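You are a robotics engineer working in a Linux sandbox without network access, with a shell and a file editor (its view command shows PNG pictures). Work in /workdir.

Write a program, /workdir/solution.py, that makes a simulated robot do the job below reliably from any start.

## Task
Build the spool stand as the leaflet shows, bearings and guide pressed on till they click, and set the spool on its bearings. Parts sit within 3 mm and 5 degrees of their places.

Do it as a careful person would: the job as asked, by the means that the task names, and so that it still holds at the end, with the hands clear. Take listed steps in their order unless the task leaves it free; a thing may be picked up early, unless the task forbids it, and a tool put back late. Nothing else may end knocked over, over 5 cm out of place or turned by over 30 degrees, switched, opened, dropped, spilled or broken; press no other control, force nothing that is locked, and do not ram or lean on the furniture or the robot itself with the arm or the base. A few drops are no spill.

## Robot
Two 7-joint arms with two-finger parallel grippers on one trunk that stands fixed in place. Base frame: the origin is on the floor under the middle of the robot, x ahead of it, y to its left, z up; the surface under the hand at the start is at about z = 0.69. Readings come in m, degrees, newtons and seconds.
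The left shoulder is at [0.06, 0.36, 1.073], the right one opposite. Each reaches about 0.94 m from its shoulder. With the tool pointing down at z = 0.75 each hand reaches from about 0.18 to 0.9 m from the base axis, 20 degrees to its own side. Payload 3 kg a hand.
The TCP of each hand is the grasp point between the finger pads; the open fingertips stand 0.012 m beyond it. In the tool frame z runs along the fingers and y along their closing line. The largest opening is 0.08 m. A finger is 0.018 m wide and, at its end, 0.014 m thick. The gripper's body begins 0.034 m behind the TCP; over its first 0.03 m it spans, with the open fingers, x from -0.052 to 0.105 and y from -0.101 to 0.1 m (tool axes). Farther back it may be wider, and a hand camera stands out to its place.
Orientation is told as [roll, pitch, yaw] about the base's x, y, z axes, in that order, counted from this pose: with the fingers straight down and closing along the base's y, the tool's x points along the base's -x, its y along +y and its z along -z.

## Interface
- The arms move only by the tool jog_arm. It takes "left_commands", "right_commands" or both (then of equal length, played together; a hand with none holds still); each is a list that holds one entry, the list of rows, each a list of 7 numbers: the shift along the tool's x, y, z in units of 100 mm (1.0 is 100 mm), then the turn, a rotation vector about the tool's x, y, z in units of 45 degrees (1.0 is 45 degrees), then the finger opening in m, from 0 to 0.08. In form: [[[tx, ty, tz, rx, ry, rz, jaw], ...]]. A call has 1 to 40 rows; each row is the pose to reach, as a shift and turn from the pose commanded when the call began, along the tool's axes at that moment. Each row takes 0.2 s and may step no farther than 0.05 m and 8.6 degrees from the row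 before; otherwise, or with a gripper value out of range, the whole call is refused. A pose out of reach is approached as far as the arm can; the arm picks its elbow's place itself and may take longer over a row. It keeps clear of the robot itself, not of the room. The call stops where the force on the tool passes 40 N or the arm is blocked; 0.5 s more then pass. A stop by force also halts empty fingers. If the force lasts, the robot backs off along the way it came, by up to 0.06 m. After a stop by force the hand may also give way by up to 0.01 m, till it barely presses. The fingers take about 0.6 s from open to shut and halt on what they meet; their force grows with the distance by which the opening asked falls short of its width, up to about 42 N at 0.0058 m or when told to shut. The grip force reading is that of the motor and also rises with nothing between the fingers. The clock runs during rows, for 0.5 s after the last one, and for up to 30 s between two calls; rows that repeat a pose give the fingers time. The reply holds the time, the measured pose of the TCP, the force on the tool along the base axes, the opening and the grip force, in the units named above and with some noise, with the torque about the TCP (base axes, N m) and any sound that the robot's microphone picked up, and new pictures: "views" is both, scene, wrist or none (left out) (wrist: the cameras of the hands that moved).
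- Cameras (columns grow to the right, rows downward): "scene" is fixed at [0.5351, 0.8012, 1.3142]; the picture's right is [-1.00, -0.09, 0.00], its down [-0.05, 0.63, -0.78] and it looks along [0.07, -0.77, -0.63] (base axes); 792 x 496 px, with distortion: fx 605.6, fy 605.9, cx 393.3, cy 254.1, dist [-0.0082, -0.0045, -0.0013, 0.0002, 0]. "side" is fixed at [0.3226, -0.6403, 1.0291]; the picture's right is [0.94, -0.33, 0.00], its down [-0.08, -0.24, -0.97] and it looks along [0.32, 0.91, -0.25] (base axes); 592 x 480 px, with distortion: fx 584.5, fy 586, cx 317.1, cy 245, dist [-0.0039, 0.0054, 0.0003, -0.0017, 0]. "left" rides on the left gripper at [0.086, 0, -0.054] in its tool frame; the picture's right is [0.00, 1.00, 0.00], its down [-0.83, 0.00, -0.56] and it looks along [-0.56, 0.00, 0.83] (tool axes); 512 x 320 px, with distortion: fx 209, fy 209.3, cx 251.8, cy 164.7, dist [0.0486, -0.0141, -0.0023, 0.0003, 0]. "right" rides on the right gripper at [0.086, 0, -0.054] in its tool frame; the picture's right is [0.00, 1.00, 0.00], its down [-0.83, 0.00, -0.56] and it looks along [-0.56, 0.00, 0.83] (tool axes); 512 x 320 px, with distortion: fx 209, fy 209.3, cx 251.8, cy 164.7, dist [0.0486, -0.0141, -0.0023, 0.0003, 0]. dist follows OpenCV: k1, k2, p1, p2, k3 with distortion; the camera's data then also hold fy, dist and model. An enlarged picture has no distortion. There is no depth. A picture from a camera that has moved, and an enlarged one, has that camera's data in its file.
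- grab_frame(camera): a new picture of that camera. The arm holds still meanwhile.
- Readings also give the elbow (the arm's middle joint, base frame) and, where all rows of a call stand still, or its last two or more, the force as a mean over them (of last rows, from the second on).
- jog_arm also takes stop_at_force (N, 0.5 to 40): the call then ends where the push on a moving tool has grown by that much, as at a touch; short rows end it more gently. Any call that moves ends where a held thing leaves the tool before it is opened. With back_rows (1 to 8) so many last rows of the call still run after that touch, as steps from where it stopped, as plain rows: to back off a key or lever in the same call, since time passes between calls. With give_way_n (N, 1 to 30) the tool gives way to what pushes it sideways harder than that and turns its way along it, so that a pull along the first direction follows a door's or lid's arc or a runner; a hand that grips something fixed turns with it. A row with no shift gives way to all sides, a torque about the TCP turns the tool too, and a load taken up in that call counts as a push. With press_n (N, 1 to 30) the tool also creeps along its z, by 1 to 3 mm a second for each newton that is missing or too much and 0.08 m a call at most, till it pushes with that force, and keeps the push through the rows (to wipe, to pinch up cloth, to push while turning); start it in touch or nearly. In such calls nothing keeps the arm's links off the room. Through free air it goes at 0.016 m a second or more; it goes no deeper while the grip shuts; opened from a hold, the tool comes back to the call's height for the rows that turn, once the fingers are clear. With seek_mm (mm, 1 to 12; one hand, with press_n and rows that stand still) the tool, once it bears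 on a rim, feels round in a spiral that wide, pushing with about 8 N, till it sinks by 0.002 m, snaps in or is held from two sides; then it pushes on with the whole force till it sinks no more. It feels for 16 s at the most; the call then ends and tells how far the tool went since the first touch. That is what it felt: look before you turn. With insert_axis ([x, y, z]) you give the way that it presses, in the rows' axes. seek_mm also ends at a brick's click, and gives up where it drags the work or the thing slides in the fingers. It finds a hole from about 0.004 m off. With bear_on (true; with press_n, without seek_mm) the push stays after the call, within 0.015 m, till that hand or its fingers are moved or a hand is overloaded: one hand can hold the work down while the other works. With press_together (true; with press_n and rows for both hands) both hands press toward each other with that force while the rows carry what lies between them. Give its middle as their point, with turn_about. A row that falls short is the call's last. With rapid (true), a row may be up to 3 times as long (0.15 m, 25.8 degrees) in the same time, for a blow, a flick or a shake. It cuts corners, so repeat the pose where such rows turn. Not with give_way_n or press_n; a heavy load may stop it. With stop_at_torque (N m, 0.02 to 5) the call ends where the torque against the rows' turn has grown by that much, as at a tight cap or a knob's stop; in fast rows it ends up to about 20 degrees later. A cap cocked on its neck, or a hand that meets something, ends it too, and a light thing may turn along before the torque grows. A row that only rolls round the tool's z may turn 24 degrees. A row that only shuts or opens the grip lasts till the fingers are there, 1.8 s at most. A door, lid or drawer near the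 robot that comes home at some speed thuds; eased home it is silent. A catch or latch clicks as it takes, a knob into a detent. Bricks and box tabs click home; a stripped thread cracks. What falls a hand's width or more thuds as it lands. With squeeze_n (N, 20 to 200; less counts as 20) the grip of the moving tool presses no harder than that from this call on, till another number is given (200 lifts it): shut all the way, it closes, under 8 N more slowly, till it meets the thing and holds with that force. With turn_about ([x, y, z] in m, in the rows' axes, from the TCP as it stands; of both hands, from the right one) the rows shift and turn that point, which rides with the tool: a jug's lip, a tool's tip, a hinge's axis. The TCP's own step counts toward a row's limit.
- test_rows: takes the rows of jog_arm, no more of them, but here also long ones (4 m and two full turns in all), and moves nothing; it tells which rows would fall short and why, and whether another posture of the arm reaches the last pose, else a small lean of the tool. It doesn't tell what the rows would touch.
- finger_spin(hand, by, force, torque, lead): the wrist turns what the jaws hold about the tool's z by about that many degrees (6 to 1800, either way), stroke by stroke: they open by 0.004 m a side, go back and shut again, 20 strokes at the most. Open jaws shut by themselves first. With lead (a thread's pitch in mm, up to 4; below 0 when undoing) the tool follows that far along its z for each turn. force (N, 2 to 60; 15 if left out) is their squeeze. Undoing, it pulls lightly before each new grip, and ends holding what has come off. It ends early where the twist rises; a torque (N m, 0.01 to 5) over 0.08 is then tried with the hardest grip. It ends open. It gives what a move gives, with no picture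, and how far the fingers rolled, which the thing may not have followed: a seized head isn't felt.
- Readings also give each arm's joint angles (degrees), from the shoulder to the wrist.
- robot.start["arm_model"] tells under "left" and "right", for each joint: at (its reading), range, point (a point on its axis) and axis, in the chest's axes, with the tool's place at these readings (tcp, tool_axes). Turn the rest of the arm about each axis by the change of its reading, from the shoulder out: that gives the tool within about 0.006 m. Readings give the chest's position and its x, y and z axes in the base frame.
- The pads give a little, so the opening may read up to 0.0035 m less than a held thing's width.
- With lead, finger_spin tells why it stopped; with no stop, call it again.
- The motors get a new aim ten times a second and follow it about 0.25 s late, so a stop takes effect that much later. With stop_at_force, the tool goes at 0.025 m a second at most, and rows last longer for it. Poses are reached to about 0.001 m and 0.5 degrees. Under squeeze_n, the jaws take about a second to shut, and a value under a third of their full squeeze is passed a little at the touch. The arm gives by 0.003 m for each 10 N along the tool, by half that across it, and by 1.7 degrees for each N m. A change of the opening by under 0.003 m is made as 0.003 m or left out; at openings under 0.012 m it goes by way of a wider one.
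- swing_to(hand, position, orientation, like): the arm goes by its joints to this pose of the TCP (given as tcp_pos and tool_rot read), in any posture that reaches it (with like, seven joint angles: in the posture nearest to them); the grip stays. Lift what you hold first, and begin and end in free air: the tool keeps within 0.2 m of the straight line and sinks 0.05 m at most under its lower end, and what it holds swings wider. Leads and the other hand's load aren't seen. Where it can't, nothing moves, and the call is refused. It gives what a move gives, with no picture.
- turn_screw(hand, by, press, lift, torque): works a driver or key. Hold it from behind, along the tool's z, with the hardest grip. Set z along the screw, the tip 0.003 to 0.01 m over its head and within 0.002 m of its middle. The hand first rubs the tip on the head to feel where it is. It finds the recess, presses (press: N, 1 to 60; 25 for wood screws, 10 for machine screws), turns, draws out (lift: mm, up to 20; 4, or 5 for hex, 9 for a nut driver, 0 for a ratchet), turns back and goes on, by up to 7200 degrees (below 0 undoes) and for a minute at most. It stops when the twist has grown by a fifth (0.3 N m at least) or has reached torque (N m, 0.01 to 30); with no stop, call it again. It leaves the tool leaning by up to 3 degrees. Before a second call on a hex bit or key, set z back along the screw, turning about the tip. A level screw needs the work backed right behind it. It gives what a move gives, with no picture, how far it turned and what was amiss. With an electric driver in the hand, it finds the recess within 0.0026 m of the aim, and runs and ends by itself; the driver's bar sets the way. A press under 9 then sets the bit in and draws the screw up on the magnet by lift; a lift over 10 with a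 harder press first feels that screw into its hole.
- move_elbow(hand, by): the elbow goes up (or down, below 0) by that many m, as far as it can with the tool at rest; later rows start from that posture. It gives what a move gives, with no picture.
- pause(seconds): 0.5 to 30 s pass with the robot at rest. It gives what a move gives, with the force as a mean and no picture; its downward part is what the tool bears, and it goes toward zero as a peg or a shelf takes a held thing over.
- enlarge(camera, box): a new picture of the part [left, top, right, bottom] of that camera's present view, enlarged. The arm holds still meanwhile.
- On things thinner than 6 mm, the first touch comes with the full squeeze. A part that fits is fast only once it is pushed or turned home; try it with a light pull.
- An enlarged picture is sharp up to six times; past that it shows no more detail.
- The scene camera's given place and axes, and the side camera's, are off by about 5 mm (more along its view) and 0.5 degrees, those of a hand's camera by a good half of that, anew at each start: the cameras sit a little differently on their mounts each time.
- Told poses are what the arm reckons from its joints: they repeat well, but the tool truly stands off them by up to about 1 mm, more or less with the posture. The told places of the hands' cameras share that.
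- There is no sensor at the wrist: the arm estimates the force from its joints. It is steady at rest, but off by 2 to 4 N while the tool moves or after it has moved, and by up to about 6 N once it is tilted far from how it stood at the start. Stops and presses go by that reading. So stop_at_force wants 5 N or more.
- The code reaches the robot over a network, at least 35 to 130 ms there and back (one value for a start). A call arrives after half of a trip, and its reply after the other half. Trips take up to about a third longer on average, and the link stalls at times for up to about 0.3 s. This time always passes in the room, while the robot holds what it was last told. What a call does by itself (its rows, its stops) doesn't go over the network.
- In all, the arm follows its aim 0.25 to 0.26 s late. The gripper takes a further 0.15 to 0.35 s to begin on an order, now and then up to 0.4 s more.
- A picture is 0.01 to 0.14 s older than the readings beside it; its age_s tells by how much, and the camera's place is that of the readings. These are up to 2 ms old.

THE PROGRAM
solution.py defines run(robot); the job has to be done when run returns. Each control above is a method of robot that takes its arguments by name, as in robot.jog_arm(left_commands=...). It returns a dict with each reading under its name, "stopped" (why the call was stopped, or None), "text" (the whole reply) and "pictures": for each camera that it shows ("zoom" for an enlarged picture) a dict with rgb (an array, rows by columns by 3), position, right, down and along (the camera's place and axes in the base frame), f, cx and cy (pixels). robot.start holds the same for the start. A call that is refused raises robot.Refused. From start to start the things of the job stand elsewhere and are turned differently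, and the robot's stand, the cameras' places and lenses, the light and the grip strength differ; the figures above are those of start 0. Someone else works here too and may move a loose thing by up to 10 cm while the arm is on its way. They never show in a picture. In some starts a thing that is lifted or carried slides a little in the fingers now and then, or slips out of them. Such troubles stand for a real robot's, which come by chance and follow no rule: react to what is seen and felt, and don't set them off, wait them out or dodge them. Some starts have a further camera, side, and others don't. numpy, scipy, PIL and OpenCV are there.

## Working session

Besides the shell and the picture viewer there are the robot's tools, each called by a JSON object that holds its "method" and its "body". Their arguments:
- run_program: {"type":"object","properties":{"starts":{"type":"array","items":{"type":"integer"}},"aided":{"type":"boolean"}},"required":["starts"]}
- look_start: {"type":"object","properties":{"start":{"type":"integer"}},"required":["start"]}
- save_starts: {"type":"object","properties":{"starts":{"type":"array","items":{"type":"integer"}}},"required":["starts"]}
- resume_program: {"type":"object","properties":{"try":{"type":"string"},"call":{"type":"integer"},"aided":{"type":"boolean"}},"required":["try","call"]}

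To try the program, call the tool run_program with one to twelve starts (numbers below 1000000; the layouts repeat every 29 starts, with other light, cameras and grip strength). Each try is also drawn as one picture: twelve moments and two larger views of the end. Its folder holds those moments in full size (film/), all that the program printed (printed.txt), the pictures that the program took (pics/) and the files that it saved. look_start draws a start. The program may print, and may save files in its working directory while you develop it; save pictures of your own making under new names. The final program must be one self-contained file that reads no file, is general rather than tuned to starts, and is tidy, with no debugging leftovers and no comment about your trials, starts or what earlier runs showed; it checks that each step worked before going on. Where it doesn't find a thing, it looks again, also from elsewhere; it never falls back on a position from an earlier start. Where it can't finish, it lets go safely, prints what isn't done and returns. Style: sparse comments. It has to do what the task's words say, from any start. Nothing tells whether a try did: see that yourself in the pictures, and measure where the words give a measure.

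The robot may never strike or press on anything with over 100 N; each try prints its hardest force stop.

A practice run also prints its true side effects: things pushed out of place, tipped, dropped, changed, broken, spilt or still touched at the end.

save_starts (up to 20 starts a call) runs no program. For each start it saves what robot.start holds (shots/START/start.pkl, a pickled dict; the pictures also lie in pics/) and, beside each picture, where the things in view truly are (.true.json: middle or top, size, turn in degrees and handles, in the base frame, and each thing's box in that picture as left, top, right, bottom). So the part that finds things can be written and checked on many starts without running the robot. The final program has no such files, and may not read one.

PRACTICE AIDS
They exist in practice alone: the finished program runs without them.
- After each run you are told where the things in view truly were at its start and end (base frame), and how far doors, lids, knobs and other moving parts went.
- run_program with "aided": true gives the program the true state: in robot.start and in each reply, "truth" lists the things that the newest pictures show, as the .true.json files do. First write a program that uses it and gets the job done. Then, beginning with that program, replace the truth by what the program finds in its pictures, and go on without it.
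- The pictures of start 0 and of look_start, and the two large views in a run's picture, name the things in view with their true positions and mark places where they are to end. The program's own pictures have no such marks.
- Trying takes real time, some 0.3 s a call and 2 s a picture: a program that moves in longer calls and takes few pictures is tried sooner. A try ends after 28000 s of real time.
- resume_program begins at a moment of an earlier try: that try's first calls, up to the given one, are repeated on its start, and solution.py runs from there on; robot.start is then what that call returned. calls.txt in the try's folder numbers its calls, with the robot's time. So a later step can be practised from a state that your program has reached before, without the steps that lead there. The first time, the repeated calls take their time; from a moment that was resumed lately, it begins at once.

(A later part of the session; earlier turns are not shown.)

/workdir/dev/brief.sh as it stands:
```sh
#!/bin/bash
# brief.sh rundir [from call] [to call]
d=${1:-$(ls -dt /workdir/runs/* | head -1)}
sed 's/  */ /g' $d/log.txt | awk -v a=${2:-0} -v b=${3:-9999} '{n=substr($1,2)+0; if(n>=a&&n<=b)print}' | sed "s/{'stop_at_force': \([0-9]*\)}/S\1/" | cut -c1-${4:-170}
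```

```bash
cd /workdir; dev/brief.sh runs/072_start133 395 440 220; ls runs/072_start133 | head -30
```

```text
[395] jog l t=1009.7 [741.3 440.3 859.9] [ 6.1 -0.4 -7.4] F [-2.6 0.4 -0.7] w 0.0352 q [ 8 96 -2] 
[396] jog l t=1013.2 [739.8 429.3 860. ] [0.1 0. 0. ] F [-1.4 -0.6 0.9] w 0.0795 q [10 95 0] 
[397] any149 frame share 0.92 9.9s
[397] fit150 fit_bearing share 0.00 [781.11 424.7 718.55] rpy[ 10.74 0.13 172.61] tilt 11
[397] fit151 fit_bearing share 0.00 [697.81 435.5 718.37] rpy[ 10.74 0.13 172.61] tilt 11
[397] << gaps [None, None]
[397] << make_out frame [742.67 454.51 698.02] rpy[169.26 -0.13 -7.39] True tilt 169
[397] >> place_base
[397] >> fetch_frame 
[397] >> pick left frame 0.036 
[398] jog l t=1020.0 [739.8 429.3 860. ] [0.1 0. 0. ] F [-1.4 -0.4 1. ] w 0.0795 q [10 95 0] 
[399] jog l t=1023.4 [740.4 440. 741.3] [ 6. -0.1 -7.2] F [-1.4 0.5 -0.1] w 0.036 q [ 5 92 -1] 
[400] fit152 orange share 0.88 [742.52 454.81 698.55] rpy[169.19 0.03 -7.49] moved [-0.19 -0.17 -0.58] [-0.07 -0.17 0.07]
[401] jog l t=1024.9 [740.1 441.3 733.4] [ 6. -0.1 -7.2] F [-0.3 0. -0.9] w 0.036 q [ 5 91 -1] 
[401] >> lower left 
[402] jog l t=1027.7 [740.7 443.3 711.8] [ 6. -0.1 -7.2] F [-1.2 0.8 0.1] w 0.036 q [ 4 89 -1] S10 
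[402] << lower -0.1
[403] jog l t=1029.3 [740.8 443.2 712.3] [ 5.9 -0.2 -7.7] F [-1.4 0.2 0.8] w 0.0198 q [ 4 89 -1] 
[404] jog l t=1031.2 [740.3 443.9 737. ] [ 6. -0.1 -7.7] F [-0.2 0.4 0.2] w 0.0195 q [ 5 91 -1] 
[405] jog l t=1038.5 [696.2 242. 841.3] [ 16.9 -45.4 -100.3] F [-2.2 -0.4 0.3] w 0.0195 q [ 61 113 -96] 
[405] >> see_load left
[406] fit153 orange share 0.94 [707.78 231.4 833.8 ] rpy[-176.36 -45.39 -100.31] moved [ 0.42 0.85 -0.05] [3.44 0.09 0.29]
[406] >> hand_over left right 0.03 0.036
[407] jog r t=1039.8 [ 420.1 -479.8 1020.2] [-0.2 0.2 -0.1] F [-0.1 -0.3 -0.8] w 0.08 q [ 0 153 -17] 
[408] jog r t=1049.0 [686.3 134.8 930.5] [44.5 -2.4 -7.8] F [-2.2 0.2 -1.5] w 0.0302 q [19 85 2] 
[409] jog r t=1050.0 [686.5 134.5 930.7] [44.5 -2.4 -7.8] F [-2.1 0.1 -1.6] w 0.0302 q [19 85 1] 
[409] off [ 0.4 -0.6 -2.4] 0.2
[410] jog r t=1051.2 [686.2 135.1 932.8] [44.5 -2.4 -7.8] F [-2.1 0.5 -1.5] w 0.0302 q [19 85 2] 
[411] jog r t=1052.9 [692.2 169.6 897.4] [44.5 -2.4 -7.8] F [-1.9 1.5 -0.9] w 0.0302 q [17 76 4] 
[412] jog r t=1055.5 [697. 197.8 869. ] [44.5 -2.4 -7.8] F [-1.7 -0.1 -1.9] w 0.0302 q [16 67 7] S10 
[413] jog r t=1057.1 [697.1 197.7 869.2] [44.5 -2.5 -7.7] F [-1.8 -0.4 -1.8] w 0.0077 q [16 67 7] 
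[414] jog l t=1058.7 [696.2 241.9 841.2] [ 16.9 -45.2 -100.4] F [-2.4 -0.8 -0.7] w 0.0362 q [ 61 113 -96] 
[415] jog l t=1060.8 [680.6 306.8 901.8] [ 16.9 -45.2 -100.4] F [-1.8 0.4 1.2] w 0.0362 q [ 68 117 -97] 
[415] >> pass_frame_back
[416] jog l t=1062.4 [710.7 302. 904.1] [ 0.3 -45.1 -100.3] F [-1.2 -0.3 0.3] w 0.0362 q [ 64 95 -97] 
[417] jog r t=1067.1 [692.4 181.7 874.6] [ -28.7 36.7 -142.5] F [-2.8 1. -1.1] w 0.0077 q [-33 70 118] right hand out of reach, approached as far as the arm can: row 19 (row 19: joint 7 at its end (1 is at the shoulder);
[418] mov r t=1068.0 [692.2 181.8 874.1] [ -28.6 36.7 -142.5] F [-3.1 1.4 -0.9] w 0.0077 q [-33 70 118] {'hand': 'right', 'by': 0.2} right hand out of reach, approached as far as the arm can: row 1
[419] jog r t=1068.8 [692.1 181.8 874.1] [ -28.6 36.7 -142.5] F [-3.2 1.3 -0.9] w 0.0077 q [-33 70 118] right hand out of reach, approached as far as the arm can: row 1 (row 1: joint 7 at its end (1 is at the shoulder); 
[420] mov r t=1069.7 [692.1 181.8 874.1] [ -28.6 36.7 -142.5] F [-3.2 1.3 -1. ] w 0.0077 q [-33 70 118] {'hand': 'right', 'by': 0.2} right hand out of reach, approached as far as the arm can: row 1
[421] jog r t=1070.5 [692.1 181.8 874.1] [ -28.6 36.7 -142.5] F [-3.1 1.3 -1. ] w 0.0077 q [-33 70 118] right hand out of reach, approached as far as the arm can: row 1 (row 1: joint 7 at its end (1 is at the shoulder); 
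[422] mov r t=1071.4 [692.1 181.8 874.1] [ -28.6 36.7 -142.5] F [-3.1 1.3 -0.9] w 0.0077 q [-33 70 118] {'hand': 'right', 'by': 0.2} right hand out of reach, approached as far as the arm can: row 1
[422] !! pass_frame_back the right arm fell short
[422] !! build_side the right arm fell short
[422] PRINT the first frame: the right arm fell short
[422] >> recover False
[423] jog l t=1073.1 [711. 302.3 903.9] [ 0.4 -45.1 -100.3] F [-1.1 -0.4 0. ] w 0.0483 q [ 64 95 -97] 
[424] jog l t=1074.7 [717.4 344.2 946.3] [ 0.4 -45.1 -100.3] F [-0.9 -1.3 1.2] w 0.0483 q [ 66 90 -98] 
[425] mov l t=1076.4 [718.1 344.3 946.4] [ 0.2 -45. -100.1] F [ 0. -0.5 0.5] w 0.0483 q [ 26 89 -120] {'hand': 'left', 'by': 0.2} left hand out of reach, approached as far as the arm can: row 1
[426] jog r t=1077.6 [691.7 181.9 882.2] [ -28.6 36.7 -142.5] F [-2.9 0.3 -1.8] w 0.0077 q [-33 70 118] right hand out of reach, approached as far as the arm can: row 3 (row 3: joint 7 at its end (1 is at the shoulder); 
[426] off [ -0.4 0.1 -11.9] 0.0
[427] mov r t=1078.5 [691.9 181.7 882.1] [ -28.6 36.7 -142.5] F [-2.9 0.2 -1.9] w 0.0077 q [-33 70 118] {'hand': 'right', 'by': 0.2} right hand out of reach, approached as far as the arm can: row 1
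[427] >> build_side 1
[427] >> pass_frame_back
[428] jog l t=1079.9 [710.9 302.8 903.4] [ 0.2 -44.9 -100.1] F [-1.4 -1.3 0.7] w 0.0483 q [ 27 94 -120] 
[429] jog r t=1080.7 [691.9 181.6 882.1] [ -28.6 36.7 -142.5] F [-2.8 0.5 -1.7] w 0.0077 q [-33 70 118] right hand out of reach, approached as far as the arm can: row 1 (row 1: joint 7 at its end (1 is at the shoulder); 
[429] off [-0.7 -0.2 7.6] 3.2
[430] mov r t=1081.6 [691.9 181.6 882.1] [ -28.6 36.7 -142.5] F [-2.7 0.5 -1.8] w 0.0077 q [-33 70 118] {'hand': 'right', 'by': 0.2} right hand out of reach, approached as far as the arm can: row 1
[431] jog r t=1082.5 [691.9 181.6 882.1] [ -28.6 36.7 -142.5] F [-2.8 0.5 -1.7] w 0.0077 q [-33 70 118] right hand out of reach, approached as far as the arm can: row 1 (row 1: joint 7 at its end (1 is at the shoulder); 
[431] off [-0.7 -0.2 7.6] 3.2
[432] mov r t=1083.4 [691.9 181.6 882.1] [ -28.6 36.7 -142.5] F [-2.8 0.5 -1.7] w 0.0077 q [-33 70 118] {'hand': 'right', 'by': 0.2} right hand out of reach, approached as far as the arm can: row 1
[433] jog r t=1084.2 [691.9 181.6 882.1] [ -28.6 36.7 -142.5] F [-2.8 0.5 -1.7] w 0.0077 q [-33 70 118] right hand out of reach, approached as far as the arm can: row 1 (row 1: joint 7 at its end (1 is at the shoulder); 
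[433] off [-0.7 -0.2 7.6] 3.2
[434] mov r t=1085.1 [691.9 181.6 882.1] [ -28.6 36.7 -142.5] F [-2.9 0.5 -1.6] w 0.0077 q [-33 70 118] {'hand': 'right', 'by': 0.2} right hand out of reach, approached as far as the arm can: row 1
[434] !! pass_frame_back the right arm fell short
[434] !! build_side the right arm fell short
[434] PRINT the first frame: the right arm fell short
[434] >> recover False
[435] jog l t=1086.7 [711. 302.9 903.4] [ -0.4 -45.3 -99.7] F [-1.7 -0.4 1. ] w 0.0602 q [ 27 93 -120] 
[436] jog l t=1088.3 [718.7 344.2 946. ] [ -0.4 -45.2 -99.7] F [-1.6 -0.5 0.9] w 0.0602 q [ 26 89 -119] 
[437] mov l t=1089.5 [718.7 343.9 946. ] [ -0.3 -45.3 -99.7] F [-1.4 0. 0.8] w 0.0602 q [ 11 88 -124] {'hand': 'left', 'by': 0.2} left hand out of reach, approached as far as the arm can: row 1
[438] jog r t=1090.8 [691.7 181.7 890. ] [ -28.7 36.7 -142.5] F [-2.1 1.7 -1.9] w 0.0077 q [-33 71 119] right hand out of reach, approached as far as the arm can: row 3 (row 3: joint 7 at its end (1 is at the shoulder); 
[438] off [ -0.2 0.1 -12.1] 0.1
[439] mov r t=1091.7 [691.8 181.6 890.2] [ -28.6 36.7 -142.5] F [-2.2 1.7 -1.9] w 0.0077 q [-33 71 119] {'hand': 'right', 'by': 0.2} right hand out of reach, approached as far as the arm can: row 1
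[439] >> build_side 1
[439] >> pass_frame_back
[440] jog l t=1093.1 [711. 303.1 903.1] [ 0.2 -44.9 -100.1] F [-1.6 -0.4 0.1] w 0.0602 q [ 12 93 -125] 
any070.jpg
any070.pkl
any071.jpg
any071.pkl
any094.jpg
any094.pkl
any095.jpg
any095.pkl
any124.jpg
any124.pkl
any125.jpg
any125.pkl
any144.jpg
any144.pkl
any145.jpg
any145.pkl
any149.jpg
any149.pkl
calls.txt
film
film.png
fit001.pkl
fit001_0.jpg
fit002.pkl
fit002_0.jpg
fit003.pkl
fit003_0.jpg
fit004.pkl
fit004_0.jpg
fit005.pkl
```

```bash
cd /workdir; cat src/c_arm.py src/f_hands.py
```

```text
# ---------------------------------------------------------------- one arm

def finger_shape(jaw):
    shape, face = Shape(), (1, 0, -1)
    for side in (-1, 1):
        def y(beyond):
            return side * (jaw / 2 + beyond)
        shape.line((0.00918, y(0.0035), 0.00938), (0.00918, y(0.0085), 0.00938), face, (0, 0, -1), Shape.STEP, MM)
        shape.line((0.00918, y(0.00934), 0.008), (0.00918, y(0.00934), -0.005), face, (0, -side, 0), Shape.STEP, 1.3 * MM)
        shape.line((-0.00918, y(0.0035), -0.00533), (-0.00918, y(0.0075), -0.00533), face, (1, 0, 0), Shape.STEP, MM)
    return shape


class Arm:
    def __init__(self, robot, name, readings):
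        self.robot, self.name, self.readings = robot, name, readings
        model = robot.start["arm_model"][name]
        self.zero, self.range = np.array(model["at"]), np.array(model["range"])
        self.axes, self.points = unit(model["axis"]), np.array(model["point"])
        self.home = pose(Rotation.from_matrix(np.transpose(model["tool_axes"])).as_matrix(), model["tcp"])
        self.chest = pose(np.transpose(robot.start["chest axes"]), robot.start["chest position"])
        self.shoulder = put(self.chest, self.points[0])
        self.aim, self.jaw = self.pose, min(self.width, OPEN)
        self.mount, self.white, self.load, self.sounds = CAMERA, np.ones(3), None, ""

    def read(self, key):
        return np.array(self.readings[f"{self.name}_{key}"], float)

    @property
    def pose(self):
        rot = Rotation.from_euler("xyz", self.read("tool_rot"), degrees=True).as_matrix()
        return pose(rot, self.read("tcp_pos")) @ DOWN

    @property
    def width(self):
        return float(self.read("gripper_width"))

    def forward(self, q):
        """Tool poses, joint axes and joint points for rows of joint angles."""
        chain, axes, points = np.tile(self.chest, (len(q), 1, 1)), [], []
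        for angle, axis, point in zip(np.radians(q - self.zero).T, self.axes, self.points):
            axes.append(chain[:, :3, :3] @ axis)
            points.append(chain[:, :3, :3] @ point + chain[:, :3, 3])
            step = np.tile(np.eye(4), (len(q), 1, 1))
            step[:, :3, :3] = Rotation.from_rotvec(np.outer(angle, axis)).as_matrix()
            step[:, :3, 3] = point - step[:, :3, :3] @ point
            chain = chain @ step
        return chain @ self.home, np.stack(axes, 1), np.stack(points, 1)

    def solve(self, poses, any_roll=False):
        """Elbow-up joint angles for tool poses, their joint points, and the room left to any limit (degrees)."""
        poses = np.array(poses).reshape(-1, 4, 4)
        q = np.tile([0.0, 20, 0, 100, 0, 60, 0], (len(poses), 1))
        way = poses[:, :3, 3] - 0.2 * poses[:, :3, 2] - self.shoulder
        q[:, 0] = np.degrees(np.arctan2(way[:, 1], way[:, 0])) * np.sign(self.axes[0, 2])
        for used in [[0, 1, 3, 4, 5]] * 19 + [[0, 1, 2, 3, 4, 5]] * 4:
            tool, axes, points = self.forward(q)
            tip, z = tool[:, None, :3, 3], tool[:, None, :3, 2]
            error = np.concatenate([poses[:, :3, 3] - tip[:, 0], 0.3 * (poses[:, :3, 2] - z[:, 0])], 1)
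            jac = np.concatenate([np.cross(axes, tip - points), 0.3 * np.cross(axes, z)], 2)[:, used]
            normal = jac @ jac.transpose(0, 2, 1) + 4e-4 * np.eye(len(used))
            step = np.degrees(np.linalg.solve(normal, jac @ error[..., None])[..., 0])
            q[:, used] += step / np.maximum(abs(step).max(1, keepdims=True) / 20, 1)
            q[:, 3] = q[:, 3].clip(STRETCHED - 8, None)
        x, wanted, middle = tool[:, :3, 0], poses[:, :3, 0], self.range[6].mean()
        roll = np.degrees(np.arctan2((np.cross(x, wanted) * axes[:, 6]).sum(1), (x * wanted).sum(1)))
        q[:, 6] = middle + wrap(roll - middle)
        room = np.minimum(q - self.range[:, 0], self.range[:, 1] - q)[:, :6 if any_roll else 7]
        room = np.minimum(room.min(1), q[:, 3] - STRETCHED)
        return q, points, np.where(np.linalg.norm(error, axis=1) < 0.002, room, -90)

    def play(self, path, **options):
        """Plays poses as rows and tells whether the touch that was asked for ended them."""
        while path:
            back = inv(self.aim)
            steps = list(itertools.takewhile(lambda s: np.linalg.norm(s[3:]) < 2.8, (untwist(back @ p) for p in path[:40])))
            rows = [[*map(float, s[:3] * 10), *map(float, np.degrees(s[3:]) / 45), float(self.jaw)] for s in steps]
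            reply = self.robot.jog_arm(**{self.name + "_commands": [rows]}, **options)
            self.readings.update(reply)
            self.sounds += str(reply.get("heard") or "")
            played, path = [self.aim, *path[:len(rows)]], path[len(rows):]
            self.aim = played[-1]
            if reply["stopped"]:
                self.aim = min(stepped(played, 0.0003), key=lambda p: np.dot(apart(p, self.pose), (1, 0.0003)))
            if self.load and self.width < self.held - 0.003:
                kind, self.load = self.load.kind, None
                raise Trouble(f"the {kind} slipped out of the {self.name} hand")
            if reply["stopped"]:
                if "stop_at_force" not in options:
                    raise Trouble(f"the {self.name} arm was stopped: {reply['stopped']}")
                return True
        return False

    def feel(self, *targets, step, **options):
        """A move that may meet something and stay off its target."""
        return self.play(stepped([self.aim, *targets], step) + [targets[-1]], **options)

    def move(self, *targets, step=0.035):
        """A move through free air, corrected till the hand is there."""
        for _ in range(3):
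            self.play(stepped([self.aim, *targets], step) + [targets[-1]] * 2)
            far, turned = apart(self.aim, self.pose)
            if far < 0.0012 and turned < 1:
                return
            if far > 0.005 or turned > 3:
                self.lift_elbow()
            self.aim, targets = self.pose, targets[-1:]
        if far > 0.005 or turned > 3:
            raise Trouble(f"the {self.name} arm fell short")

    def track(self, target):
        """Close poses on the straight way to the target, turned as by evenly turning joints."""
        q0, q1 = self.read("joint angles"), self.solve(target)[0][0]
        share = np.linspace(0, 1, int(max(abs(q1 - q0).max() / 5, apart(self.aim, target)[0] / 0.018)) + 2)
        poses = self.forward(q0 + np.outer(share, q1 - q0))[0]
        poses[0], poses[-1] = self.aim, target
        poses[:, :3, 3] = np.linspace(self.aim[:3, 3], target[:3, 3], len(poses))
        return poses

    def lift_elbow(self):
        self.readings.update(self.robot.move_elbow(hand=self.name, by=0.2))
        self.aim = self.pose

    def grip(self, jaw):
        self.jaw, self.load = jaw, None
        self.play([self.aim] * 3)
        return self.width

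    def take(self, kind, at, low, high):
        """Shuts the fingers on a thing at this pose; their opening has to come to rest between low and high."""
        self.held = self.grip(0)
        if not low < self.held < high:
            raise Trouble(f"the {self.name} hand did not get hold of the {kind}")
        self.load = Thing(kind, inv(self.pose) @ at)

    def photo(self, points=None, margin=0.008):
        """An enlarged picture that shows these points, or the whole view."""
        view = Picture(self.robot.start["pictures"][self.name], self.pose, self.mount)
        low, high = np.zeros(2), view.size
        if points is not None:
            points = np.reshape(points, (-1, 3))
            uv = view.project(points)
            pad = margin * view.f / np.linalg.norm(points - view.camera[:3, 3], axis=1).min()
            low, high = (uv.min(0) - pad).clip(0, view.size), (uv.max(0) + pad).clip(0, view.size)
            half = view.size * np.clip(((high - low) / view.size).max(), 1 / 6, 1) / 2
            middle = ((low + high) / 2).clip(half, view.size - half)
            low, high = middle - half, middle + half
        reply = self.robot.enlarge(camera=self.name, box=[int(round(v)) for v in (*low, *high)])
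        raw = reply["pictures"]["zoom"]
        rot = Rotation.from_matrix(np.stack([raw["right"], raw["down"], raw["along"]], 1)).as_matrix()
        hand = pose(rot @ CAMERA[:3, :3].T, self.pose[:3, 3])
        picture = Picture(raw, hand, self.mount, self.white)
        picture.hide_fingers(self.width)
        return picture

    def calibrate(self):
        """Finds how the camera sits on the hand from pictures of the fingers."""
        shots = []
        for jaw in (0.03, OPEN):
            shape = finger_shape(self.grip(jaw))
            picture = self.photo(shape.points(self.pose), 0.012)
            picture.hidden[:] = 0
            shots.append((picture, shape))

        def remount(x):
            for picture, _ in shots:
                picture.mount = shift(*x[:3] * 3 * MM) @ CAMERA @ twist(np.r_[0, 0, 0, np.radians(x[3:] * 0.3)])

        def residuals(x):
            remount(x)
            return np.concatenate([misfit(p, p.hand, e) for (p, _), e in zip(shots, found)])

        offsets = grid(0.012, 0.012, 0.012, step=MM)
        score = sum(contrast(p, shape, p.hand, offsets, MM) for p, shape in shots)
        x = np.r_[-offsets[score.argmax()] / (3 * MM), 0, 0, 0]
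        for reach in (0.002, 0.0015, 0.001, 0.0005):
            remount(x)
            found = [find_edges(p, shape, p.hand, reach) for p, shape in shots]
            x = refine(residuals, x, 1.0)
        if (abs(residuals(x)) < 1).sum() < 0.5 * sum(e[3] for e in found):
            raise Trouble(f"the {self.name} camera does not show the fingers clearly")
        self.mount = shots[0][0].mount


# ---------------------------------------------------------------- looking, reaching, picking, pressing

REST = {"left": hold((0.45, 0.5, 1.0), 0), "right": hold((0.42, -0.48, 1.02), 0)}
AGREEMENT = {"base": 0.35, "frame": 0.45, "bearing": 0.55, "guide": 0.3, "spool": 0.3, "toppled spool": 0.55}


def round_grasps(middle, depth):
    """Grasps from all round on an upright cylinder, whose middle comes this far beyond the TCP."""
    return [hold(middle, yaw, lean) @ shift(0.0075 * np.sin(np.radians(lean)), 0, -depth)
            for lean in (0, 7, 14, 22, 30, 37) for yaw in range(0, 360, 15)]


def tools_for(thing, grasps, jaw):
    """Tool poses for grasps on a thing; where its pose is unsure, nearly level ones are levelled and kept off the table."""
    tools, tips = [thing.level @ grasp for grasp in grasps], grid(0.01, 0, 0, step=0.01) + (0, jaw / 2 + 0.015, 0.012)
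    for k, tool in enumerate(tools if thing.askew and thing.kind != "frame" else ()):
        slope = np.degrees(np.arcsin(tool[2, 1].clip(-1, 1)))
        if abs(slope) < 8:
            tool = shift(*tool[:3, 3]) @ turn(np.cross(UP, tool[:3, 1]), slope) @ pose(tool[:3, :3])
            tools[k] = raised(tool, np.clip(TABLE - put(tool, tips)[:, 2].min(), 0, 0.004))
    return tools


def fit_bearing(picture, guess, spans, slack):
    """Like fit, after a search within these spans. The metal may look brighter or darker than the even seal."""
    offsets = grid(*spans, step=0.6 * MM)
    score = contrast(picture, BEARING, guess, offsets)
    if score.max() < 0.4:
        return guess, 0.0
    at, plain = guess @ shift(*offsets[score > score.max() - 0.04].mean(0)), copy.copy(picture)
    light, plain.hidden, fits = cv2.GaussianBlur(picture.rgb.mean(-1), None, 0.7), 0 * picture.hidden, []
    seal = np.median(picture.sample(picture.project(put(at, circle(0.0076, 24) @ [X, Y])), light))
    for full in (200, 70, 25):
        plain.rgb = np.dstack([20 + 600 * (abs(light - seal) / full).clip(0, 1)] * 3)
        fits.append(fit(plain, BEARING, at, slack, 0.0015))
    return max(fits, key=lambda f: f[1])


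def any_bearing(picture, near, reach):
    """Like fit_bearing, for one that may lie tilted or at another height."""
    view, offsets = unit(near - picture.camera[:3, 3]), grid(reach, reach, 0, step=0.8 * MM)
    guesses = [twist(np.r_[near + view * deeper, np.radians(tilt)]) for deeper in (-0.012, -0.005, 0.002, 0.009)
               for tilt in grid(30, 30, 0, step=10) if np.linalg.norm(tilt) < 35]
    guesses.sort(key=lambda at: -contrast(picture, BEARING, at, offsets).max())
    fits = [fit_bearing(picture, at, (reach, reach, 0), (0.003, 0.003, 0.003, 8, 8, 0)) for at in guesses[:6]]
    return max(fits, key=lambda f: f[1] - 0.002 * tilt_of(f[0]))


def fit_flange(picture, guess, reach):
    """Like fit, for a toppled spool: its dark hub is sought first, then its height and tilt."""
    offsets = grid(reach, reach, 0, step=0.002)
    hub = put(guess, offsets[contrast(picture, FLANGE, guess, offsets, 0.003).argmax()] + UP * 0.023)
    view = unit(hub - picture.camera[:3, 3])
    guesses = [twist(np.r_[hub - view * nearer, np.radians(tilt)]) @ shift(0, 0, -0.023)
               for nearer in (0, 0.02, 0.04) for tilt in grid(40, 40, 0, step=20)]
    return max((fit(picture, FLANGE, at, (0.008, 0.008, 0.008, 10, 10, 0), 0.01) for at in [guess, *guesses]), key=lambda f: f[1])


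class Missing(Trouble):
    """A close look did not show a thing where it was expected."""


class NoRoom(Trouble):
    """A hand cannot get at a place."""


class Hands:
    def __init__(self, robot):
        readings = dict(robot.start)
        self.arms = self.left, self.right = Arm(robot, "left", readings), Arm(robot, "right", readings)
        self.room, self.touches = Room(), []
        self.mishaps = (Trouble, robot.Refused, ValueError, LookupError, RuntimeError, cv2.error)

    def costs(self, arm, poses, jaw, skip=(), least=0.003):
        """Low for tool poses that are good to come down on: clear, well within reach, upright and not twice blocked."""
        poses = np.array(poses)
        gaps = self.room.clearance(arm, [drawn_off(p, h) for h in (0, 0.025, 0.05) for p in poses], jaw, skip)
        gaps = gaps.reshape(3, -1).min(0)
        q, _, room = arm.solve(poses)
        cost = (180 - tilt_of(poses) + 0.02 * abs(q[:, 6] - arm.read("joint angles")[6])
                + 1.2 * (18 - room).clip(0) + 3000 * (0.013 - gaps).clip(0))
        blocked = np.array([sum((np.array(apart(p, touch)) < (0.012, 25)).all() for touch in self.touches) for p in poses])
        return np.where((gaps < least) | (blocked > 1), np.inf, cost)

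    def grasp_cost(self, arm, thing, grasps, jaw):
        return self.costs(arm, tools_for(thing, grasps, jaw), jaw, [thing]).min()

    def best(self, arm, poses, jaw, skip=()):
        costs = self.costs(arm, poses, jaw, skip)
        if np.isinf(costs.min()):
            raise NoRoom(f"the {arm.name} hand has no room there")
        return int(costs.argmin())

    def detours(self, arm, track):
        """Bent versions of a track; first those that carry the load over bare table, well within its edges."""
        along = np.linspace(0, np.pi, len(track))
        aside = np.cross(UP, unit((track[-1] - track[0])[:3, 3] * (1, 1, 0)))
        ways = np.array([track[:, :3, 3] + np.outer(a * np.sin(along) + b * np.sin(2 * along), aside)
                         for a, b in grid(0.2, 0.08, step=0.04)])
        room = 0.03 + np.ptp(CLOUDS[arm.load.kind], axis=0).max() / 2
        risk = ((room - self.room.distance(ways, self.room.things)).clip(0)
                + 3 * (room + 0.03 - inset(self.room.top, ways)).clip(0)
                + 3 * (np.linalg.norm((ways - arm.shoulder)[..., :2], axis=-1) - 0.76).clip(0))
        lengths = np.linalg.norm(np.diff(ways, axis=1), axis=-1)
        order = np.argsort((lengths * (1 + 60 * (risk[:, 1:] + risk[:, :-1]))).sum(1))
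        return [np.array([pose(p[:3, :3], place) for p, place in zip(track, way)]) for way in ways[order[:2]]]

    def over_things(self, arm, track, jaw):
        """The track at heights that clear everything, or None. A load is kept low."""
        track, ends = track.copy(), track[[0, -1], 2, 3]
        heights, count = track[:, 2, 3], np.arange(len(track))
        if arm.load:
            heights[:] = TABLE + 0.02 - (track[:, 2, :3] @ arm.load.cloud.T).min(1)
        else:
            heights[:] = heights.clip(np.clip(ends[1], TABLE + 0.044, 0.9))
        heights[[0, -1]] = heights[[0, -1]].clip(ends)
        while heights.max() < 1.14:
            heights[:] = (heights - 0.018 * abs(count - count[:, None])).max(1)
            low = self.room.clearance(arm, track, jaw, passing=True) < (0.011 if arm.load else 0.017)
            if not low.any():
                return track
            heights[low] += 0.012

    def travel(self, arm, target, jaw=None):
        straight, jaw = arm.track(target), arm.jaw if arm.load or jaw is None else jaw
        tracks = self.detours(arm, straight) + [straight] if arm.load else [straight]
        for track in (self.over_things(arm, track, max(arm.width, jaw)) for track in tracks):
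            if track is not None:
                if jaw != arm.jaw:
                    arm.feel(track[0], step=0.03)
                    arm.jaw = jaw
                return arm.move(*track, target)
        raise NoRoom(f"the {arm.name} arm finds no clear way")

    def make_way(self, arm):
        """Sends the other hand to its resting place."""
        other = self.left if arm is self.right else self.right
        if apart(other.aim, REST[other.name])[0] > 0.02:
            self.travel(other, REST[other.name])

    def photo(self, arm, points=None, margin=0):
        picture = arm.photo(points, margin)
        for holder in self.arms:
            if holder.load:
                picture.hide(put(holder.pose, holder.load.cloud))
        return picture

    def see(self, arm, thing, reach=0.012):
        """Corrects the pose of a resting thing from a close picture, and returns the picture."""
        shape, guess, least = SHAPES[thing.kind], thing.level, AGREEMENT[thing.kind]
        picture = self.photo(arm, shape.points(guess), reach + 0.004)
        hidden, askew = picture.hidden.copy(), thing.askew
        for part in thing.parts:
            picture.hide(put(guess, part.cloud))
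        if thing.kind == "bearing":
            at, share = fit_bearing(picture, guess, (reach, reach, 0), (0.002, 0.002, 0, 0, 0, 0))
            if share < 0.75:
                tilted, more = any_bearing(picture, guess[:3, 3], reach)
                if more > share + 0.1:
                    at, share, askew = tilted, more, True
        elif shape is FLANGE:
            at, share = fit_flange(picture, guess, reach)
        elif askew:
            others = [shift(*by * reach) @ guess for by in grid(2, 2, 2 if thing.kind == "spool" else 1, step=1)]
            at, share = fit_near(picture, shape, guess, (0.003, 0.003, 0.003, 3, 3, 3), reach / 2, others)
        else:
            at, share = fit_level(picture, shape, guess, reach)
        if share < least:
            raise Missing(f"the {thing.kind} is not where it was")
        thing.at, thing.askew, picture.hidden = at, askew, hidden
        return picture

    def look_down(self, arm, point, far):
        tools = [hold((*point[:2], TABLE), yaw, lean) @ shift(0, 0, -far) for lean in (0, 20, 40) for yaw in range(0, 360, 30)]
        self.make_way(arm)
        self.travel(arm, tools[self.best(arm, tools, OPEN)], OPEN)

    def examine(self, thing):
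        """Finds a frame's or the guide's pose afresh from above, however it lies. Returns the picture."""
        arm, middle = self.left, thing.cloud.mean(0)
        self.look_down(arm, middle, 0.17)
        picture = self.photo(arm, grid(0.085, 0.085, 0, step=0.085) + middle)
        for base in self.room.all("base"):
            for part in base.parts:
                picture.hide(put(base.at, part.cloud))
        picture.hidden[cv2.dilate(tint(picture.rgb, "teal"), None, iterations=4) > 0.5] *= thing.kind != "guide"
        for other in self.room.all(thing.kind, "leaflet"):
            if other is not thing:
                picture.hide(other.cloud)
        at, share = any_pose(picture, thing.kind)
        if share < AGREEMENT[thing.kind]:
            raise Missing(f"the {thing.kind} is not to be made out")
        thing.at, thing.height = at, at[2, 3]
        return picture

    def see_load(self, arm, eye=None):
        """Corrects the pose of what the hand holds, by its own camera or another arm's. The pads keep it square."""
        load, shape = arm.load, SHAPES[arm.load.kind]
        picture = (eye or arm).photo(shape.points(arm.pose @ load.at), 0.012)
        hand = arm.pose if eye else picture.hand
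        if load.kind == "bearing":
            square = turn("z", bearing_of(load.at[1, :3]))
            at, share = fit_bearing(picture, hand @ load.at @ square, (0.0006, 0.006, 0.006), (MM, 0.003, 0.003, 4, 0, 0))
            at = at @ inv(square)
        else:
            across, (span, turns) = abs(load.at[1, :3]), (0.024, [0]) if load.kind == "spool" else (0.016, [-15, 0, 15])
            slid = [hand @ shift(*by) @ turn("y", a) @ load.at for by in grid(span, 0, span, step=0.008) for a in turns]
            slack = np.r_[0.003 - 0.002 * across, 1 + 2.5 * across]
            at, share = fit_near(picture, shape, hand @ load.at, slack, 0.007, slid)
        if share < AGREEMENT[load.kind]:
            raise Trouble(f"the {load.kind} does not sit as it should in the {arm.name} hand")
        load.at = inv(hand) @ at

    def lower(self, arm, target, force=10, step=0.004):
        """Goes down, slowly at the end, until it touches. Returns how far above the target the hand ends."""
        near = between(target, arm.aim, 0.004 / max(apart(target, arm.aim)[0], 0.004))
        arm.play(stepped([arm.aim, near], step) + stepped([near, target, target], MM), stop_at_force=force)
        return arm.pose[2, 3] - target[2, 3]

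    def pick(self, arm, thing, grasps, jaw, widths):
        """Takes a thing by the best of these grasps (in the thing's axes) and lifts it."""
        self.make_way(arm)
        for _ in range(2):
            k = self.best(arm, tools_for(thing, grasps, jaw), jaw, [thing])
            tool = tools_for(thing, grasps, jaw)[k]
            hover = thing.cloud[:, 2].max() + 0.03 - tool[2, 3]
            self.travel(arm, drawn_off(tool, hover), jaw)
            self.see(arm, thing)
            tool = tools_for(thing, grasps, jaw)[k]
            if np.isfinite(self.costs(arm, [tool], jaw, [thing])):
                break
        else:
            raise NoRoom(f"the {arm.name} hand has no room at the {thing.kind}")
        arm.move(drawn_off(tool, hover - 0.008))
        if self.lower(arm, tool) > 0.0025:
            self.touches.append(tool)
            arm.feel(drawn_off(tool, hover), step=0.008)
            raise Trouble(f"the fingers touched something on their way to the {thing.kind}")
        arm.take(thing.kind, tool @ inv(grasps[k]), *widths)
        self.room.things.remove(thing)
        arm.feel(raised(arm.aim, 0.025), step=0.006)

    def hand_over(self, giver, taker, grasp, jaw, widths, release):
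        kind, at = giver.load.kind, giver.pose @ giver.load.at
        ready = at @ grasp @ shift(0, 0, -0.09)
        if apart(taker.aim, ready)[0] > 0.05:
            self.travel(taker, ready, jaw)
        taker.jaw = jaw
        taker.move(ready, at @ grasp @ shift(0, 0, -0.04))
        taker.feel(at @ grasp, step=0.005, stop_at_force=10)
        taker.take(kind, at, *widths)
        giver.grip(release)
        giver.move(giver.aim @ shift(0, 0, -0.09), step=0.02)

    def let_go(self, arm, jaw, rise=0.03):
        arm.grip(jaw)
        arm.feel(drawn_off(arm.aim, rise), step=0.01)

    def set_down(self, arm, places, skip=()):
        """Puts the load at the best of these poses."""
        jaw, tools = min(arm.width + 0.016, OPEN), [at @ inv(arm.load.at) for at in places]
        k = self.best(arm, [raised(tool, 0.008) for tool in tools], jaw, skip)
        self.travel(arm, raised(tools[k], 0.02))
        self.lower(arm, raised(tools[k], -0.012), 6, 0.0015)
        self.room.things.append(Thing(arm.load.kind, places[k], tilt_of(places[k]) > 1))
        self.let_go(arm, jaw)

    def push_down(self, tool, force):
        """Pushes the left hand down to a pose with this force. Returns how far above it the hand stays."""
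        beyond = 0.004 + force * 0.0006
        return self.lower(self.left, raised(tool, -beyond), force, MM) - beyond

    def press(self, top, yaws, jaw, force, thing):
        """Presses on a point of a thing with the fingertips."""
        arm, tools = self.left, [hold(top + UP * 0.012, yaw) for yaw in yaws]
        tool = tools[self.best(arm, tools, jaw, [thing])]
        self.travel(arm, raised(tool, 0.03), jaw)
        arm.move(raised(tool, 0.011), step=0.005)
        left_over = self.push_down(tool, force)
        arm.feel(raised(tool, 0.03), step=0.01)
        return left_over
```

```bash
cd /workdir; dev/brief.sh runs/072_start133 250 277 200; grep -l "tilt169\|tilt17" runs/*/printed.txt 2>/dev/null | head -30; cat src/a_geom.py
```

```text
[250] jog l t=640.2 [724.7 421.7 731.7] [ 0.1 0. -90. ] F [-1. 0.2 0.4] w 0.0355 q [ 22 94 -77] 
[250] >> lower left 
[251] jog l t=643.0 [724.9 421.3 703.7] [ 0.1 0. -90. ] F [-0.3 -0.4 -0.1] w 0.0355 q [ 21 92 -77] S10 
[251] << lower 0.2
[252] jog l t=644.6 [724.8 421.3 703.7] [ 0.1 0. -90. ] F [-0.3 -0.5 -0.2] w 0.019 q [ 21 92 -77] 
[253] jog l t=646.5 [724.7 421.1 728.7] [ 0.1 0. -90. ] F [-1. 0.8 -1. ] w 0.019 q [ 22 94 -77] 
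[254] jog l t=651.3 [699.7 240.4 840.2] [ 0. -44.8 -99.8] F [-1.9 -1.2 0.2] w 0.019 q [ 54 98 -102] 
[254] >> see_load left
[255] fit107 orange share 0.83 [688.66 234.81 833.67] rpy[ -0.48 -44.96 -99.75] moved [ 0.26 -0.09 -0.17] [-0.28 -0.1 0.12]
[255] >> hand_over left right 0.03 0.036
[256] jog r t=652.6 [ 419.8 -479.8 1020.2] [-0.2 -0.1 0. ] F [-0.1 0.4 -1.8] w 0.08 q [-12 153 -12] 
[257] jog r t=661.9 [675.5 136.1 930. ] [ 44.8 0.3 -10.1] F [-2.6 2.2 -1.7] w 0.0302 q [13 87 1] 
[258] jog r t=662.9 [675.4 136. 930. ] [ 44.9 0.3 -10.2] F [-2.6 2.2 -1.4] w 0.0302 q [13 87 1] 
[258] off [-0.4 -0.4 -2.5] 0.2
[259] jog r t=664.1 [676.5 136.7 932.6] [ 44.9 0.3 -10.2] F [-2.7 1.8 -1.1] w 0.0302 q [13 86 1] 
[260] jog r t=665.7 [681.3 171.3 897.4] [ 45.1 0.1 -10. ] F [-2.1 1.9 -1.5] w 0.0302 q [12 78 3] 
[261] jog r t=668.3 [686.5 199.2 869.6] [ 45.1 0. -10. ] F [-0.8 1.2 -0.6] w 0.0302 q [11 70 6] S10 
[262] jog r t=670.1 [686.5 199.2 869.4] [ 45.1 0.1 -10.1] F [-0.7 1.4 -0.8] w 0.0077 q [11 70 6] 
[263] jog l t=671.6 [699.8 240.5 840.1] [ 0. -44.8 -99.8] F [-2.1 -0.2 1. ] w 0.036 q [ 54 98 -102] 
[264] jog l t=673.6 [710.3 302.9 903.8] [ 0. -44.8 -99.8] F [-1.7 -0.8 -0.3] w 0.036 q [ 56 95 -103] 
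[264] >> pass_frame_back
[265] jog l t=674.8 [710.4 302.9 903.7] [ 0. -44.8 -99.8] F [-1.6 -0.8 -0.3] w 0.036 q [ 56 95 -103] 
[266] jog r t=677.4 [691.5 182. 875.2] [ 30.6 -34.9 34.1] F [-2.1 2. -1.1] w 0.0077 q [ 19 73 -46] 
[266] >> see_load right left
[267] fit108 orange share 0.81 [694.72 214.47 836.98] rpy[ 53.54 -45.1 -99.73] moved [ 0.32 -0.7 -0.13] [-0.09 0.01 0.09]
[268] jog r t=679.9 [689.8 183.4 875.4] [ -0.5 -45.3 80.5] F [-2.4 1.3 -1.8] w 0.0077 q [ 25 74 -78] 
[268] >> hand_over right left 0.03 0.03
[269] jog l t=681.5 [705.1 269. 868.6] [ 0. -44.8 -99.8] F [-1.9 -0.4 0.9] w 0.03 q [ 56 97 -102] 
[270] jog l t=684.1 [700.1 240.6 840.2] [ 0. -44.8 -99.8] F [-1.8 -0.9 0.5] w 0.03 q [ 54 98 -101] S10 
[271] jog l t=685.9 [700.1 240.4 840.5] [ 0.3 -45. -100. ] F [-2.7 -0.9 1.3] w 0.0075 q [ 54 98 -102] 
[272] jog r t=687.6 [689. 183. 876.1] [ -0.5 -45.3 80.5] F [-1.9 1.4 -0.7] w 0.0297 q [ 26 75 -78] 
[273] jog r t=689.6 [678.6 120.1 938.8] [ -0.5 -45.3 80.5] F [-2.1 0.6 -1.2] w 0.0297 q [ 30 91 -82] 
[274] jog r t=698.2 [ 422.1 -480.4 1019.9] [-0.1 -0.1 0.3] F [-1.5 1.2 -0.6] w 0.0297 q [ 2 152 -19] 
[275] jog r t=699.1 [ 422.2 -480.3 1019.9] [-0.1 -0.1 0.3] F [-1.4 1.1 -0.5] w 0.0297 q [ 2 152 -19] 
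[275] off [ 2.2 -0.3 -0.1] 0.3
[276] jog r t=700.3 [ 419.5 -480.2 1020.1] [-0.1 -0.1 -0.2] F [-1.3 0.2 -0.9] w 0.0297 q [ 2 153 -19] 
[277] jog l t=705.2 [679.3 221.1 755.2] [ 0.1 -0.4 -33.3] F [-0.1 0.4 -0.1] w 0.0235 q [ 11 105 -11] 
[277] FORCED DROP frame [679.3 221.1 755.2] rpy[179.9 0.4 146.7]
[277] !! build_side forced drop of the frame
[277] PRINT the first frame: forced drop of the frame
[277] >> recover False
"""Builds the spool stand as its leaflet shows and sets the spool on its bearings.

The hands' cameras find each part by fitting its edges. The base is towed to where the left hand can work on it. Each
frame gets its bearings lying down, is turned upright between the two hands and set in its slot; the guide and the spool
follow. A step that fails is tried again after a fresh look round."""
import contextlib
import copy
import itertools

import cv2
import numpy as np
from scipy.ndimage import gaussian_filter1d
from scipy.spatial import ConvexHull, cKDTree
from scipy.spatial.transform import Rotation

MM, TABLE = 0.001, 0.69
X, Y, UP = np.eye(3)


class Trouble(Exception):
    """A step did not work; the caller may look again and retry."""


# ---------------------------------------------------------------- poses (4 x 4)

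def pose(rot=None, pos=(0, 0, 0)):
    out = np.eye(4)
    if rot is not None:
        out[:3, :3] = rot
    out[:3, 3] = pos
    return out


def shift(x, y, z):
    return pose(None, (x, y, z))


def turn(axis, degrees):
    axis = np.eye(3)["xyz".index(axis)] if isinstance(axis, str) else unit(axis)
    return pose(Rotation.from_rotvec(axis * np.radians(degrees)).as_matrix())


def facing(x, z, pos):
    return pose(np.stack([x, np.cross(z, x), z], 1), pos)


def twist(x):
    return pose(Rotation.from_rotvec(x[3:]).as_matrix(), x[:3])


def untwist(p):
    return np.r_[p[:3, 3], Rotation.from_matrix(p[:3, :3]).as_rotvec()]


def inv(p):
    return pose(p[:3, :3].T, -p[:3, :3].T @ p[:3, 3])


def put(p, points):
    return np.asarray(points) @ p[:3, :3].T + p[:3, 3]


def unit(v):
    v = np.asarray(v, float)
    return v / np.maximum(np.linalg.norm(v, axis=-1, keepdims=True), 1e-12)


def heading(degrees):
    return np.array([np.cos(np.radians(degrees)), np.sin(np.radians(degrees)), 0.0])


def bearing_of(v):
    return float(np.degrees(np.arctan2(v[1], v[0])))


def wrap(degrees):
    return (degrees + 180) % 360 - 180


def flat(x, y, z, yaw):
    return shift(x, y, z) @ turn("z", yaw)


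def raised(p, height):
    return shift(0, 0, height) @ p


def drawn_off(tool, height):
    """The tool this much higher, on a way that keeps its pads in their planes."""
    way = UP - tool[:3, 1] * tool[2, 1]
    return shift(*way * height / max(way[2], 0.3)) @ tool


def tilt_of(p):
    return np.degrees(np.arccos(np.clip(p[..., 2, 2], -1, 1)))


def apart(a, b):
    d = untwist(inv(a) @ b)
    return float(np.linalg.norm(d[:3])), float(np.degrees(np.linalg.norm(d[3:])))


def between(a, b, t):
    rot = a[:3, :3] @ twist(untwist(inv(a) @ b) * t)[:3, :3]
    return pose(rot, a[:3, 3] * (1 - t) + b[:3, 3] * t)


def stepped(poses, step):
    """The way through these poses, after the first, in steps of at most this length and 7 degrees."""
    path = []
    for a, b in zip(poses, poses[1:]):
        far, turned = apart(a, b)
        count = int(max(far / step, turned / 7)) + 1
        path += [between(a, b, (k + 1) / count) for k in range(count)]
    return path


DOWN = pose(np.diag([-1.0, 1.0, -1.0]))
FLIP, OVER = turn("z", 180), turn("y", 180)
CAMERA = pose(np.array([[0, -0.8273, -0.5617], [1, 0, 0], [0, -0.5617, 0.8273]]), (0.086, 0, -0.054))
CAMERA[:3, :3] = Rotation.from_matrix(CAMERA[:3, :3]).as_matrix()


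def hold(point, yaw, lean=0):
    """Tool pose at a point: fingers down, camera toward yaw + 180, the hand leaning toward yaw."""
    return flat(*point, yaw) @ turn("y", lean) @ DOWN


OPEN, STRETCHED = 0.08, 40
```

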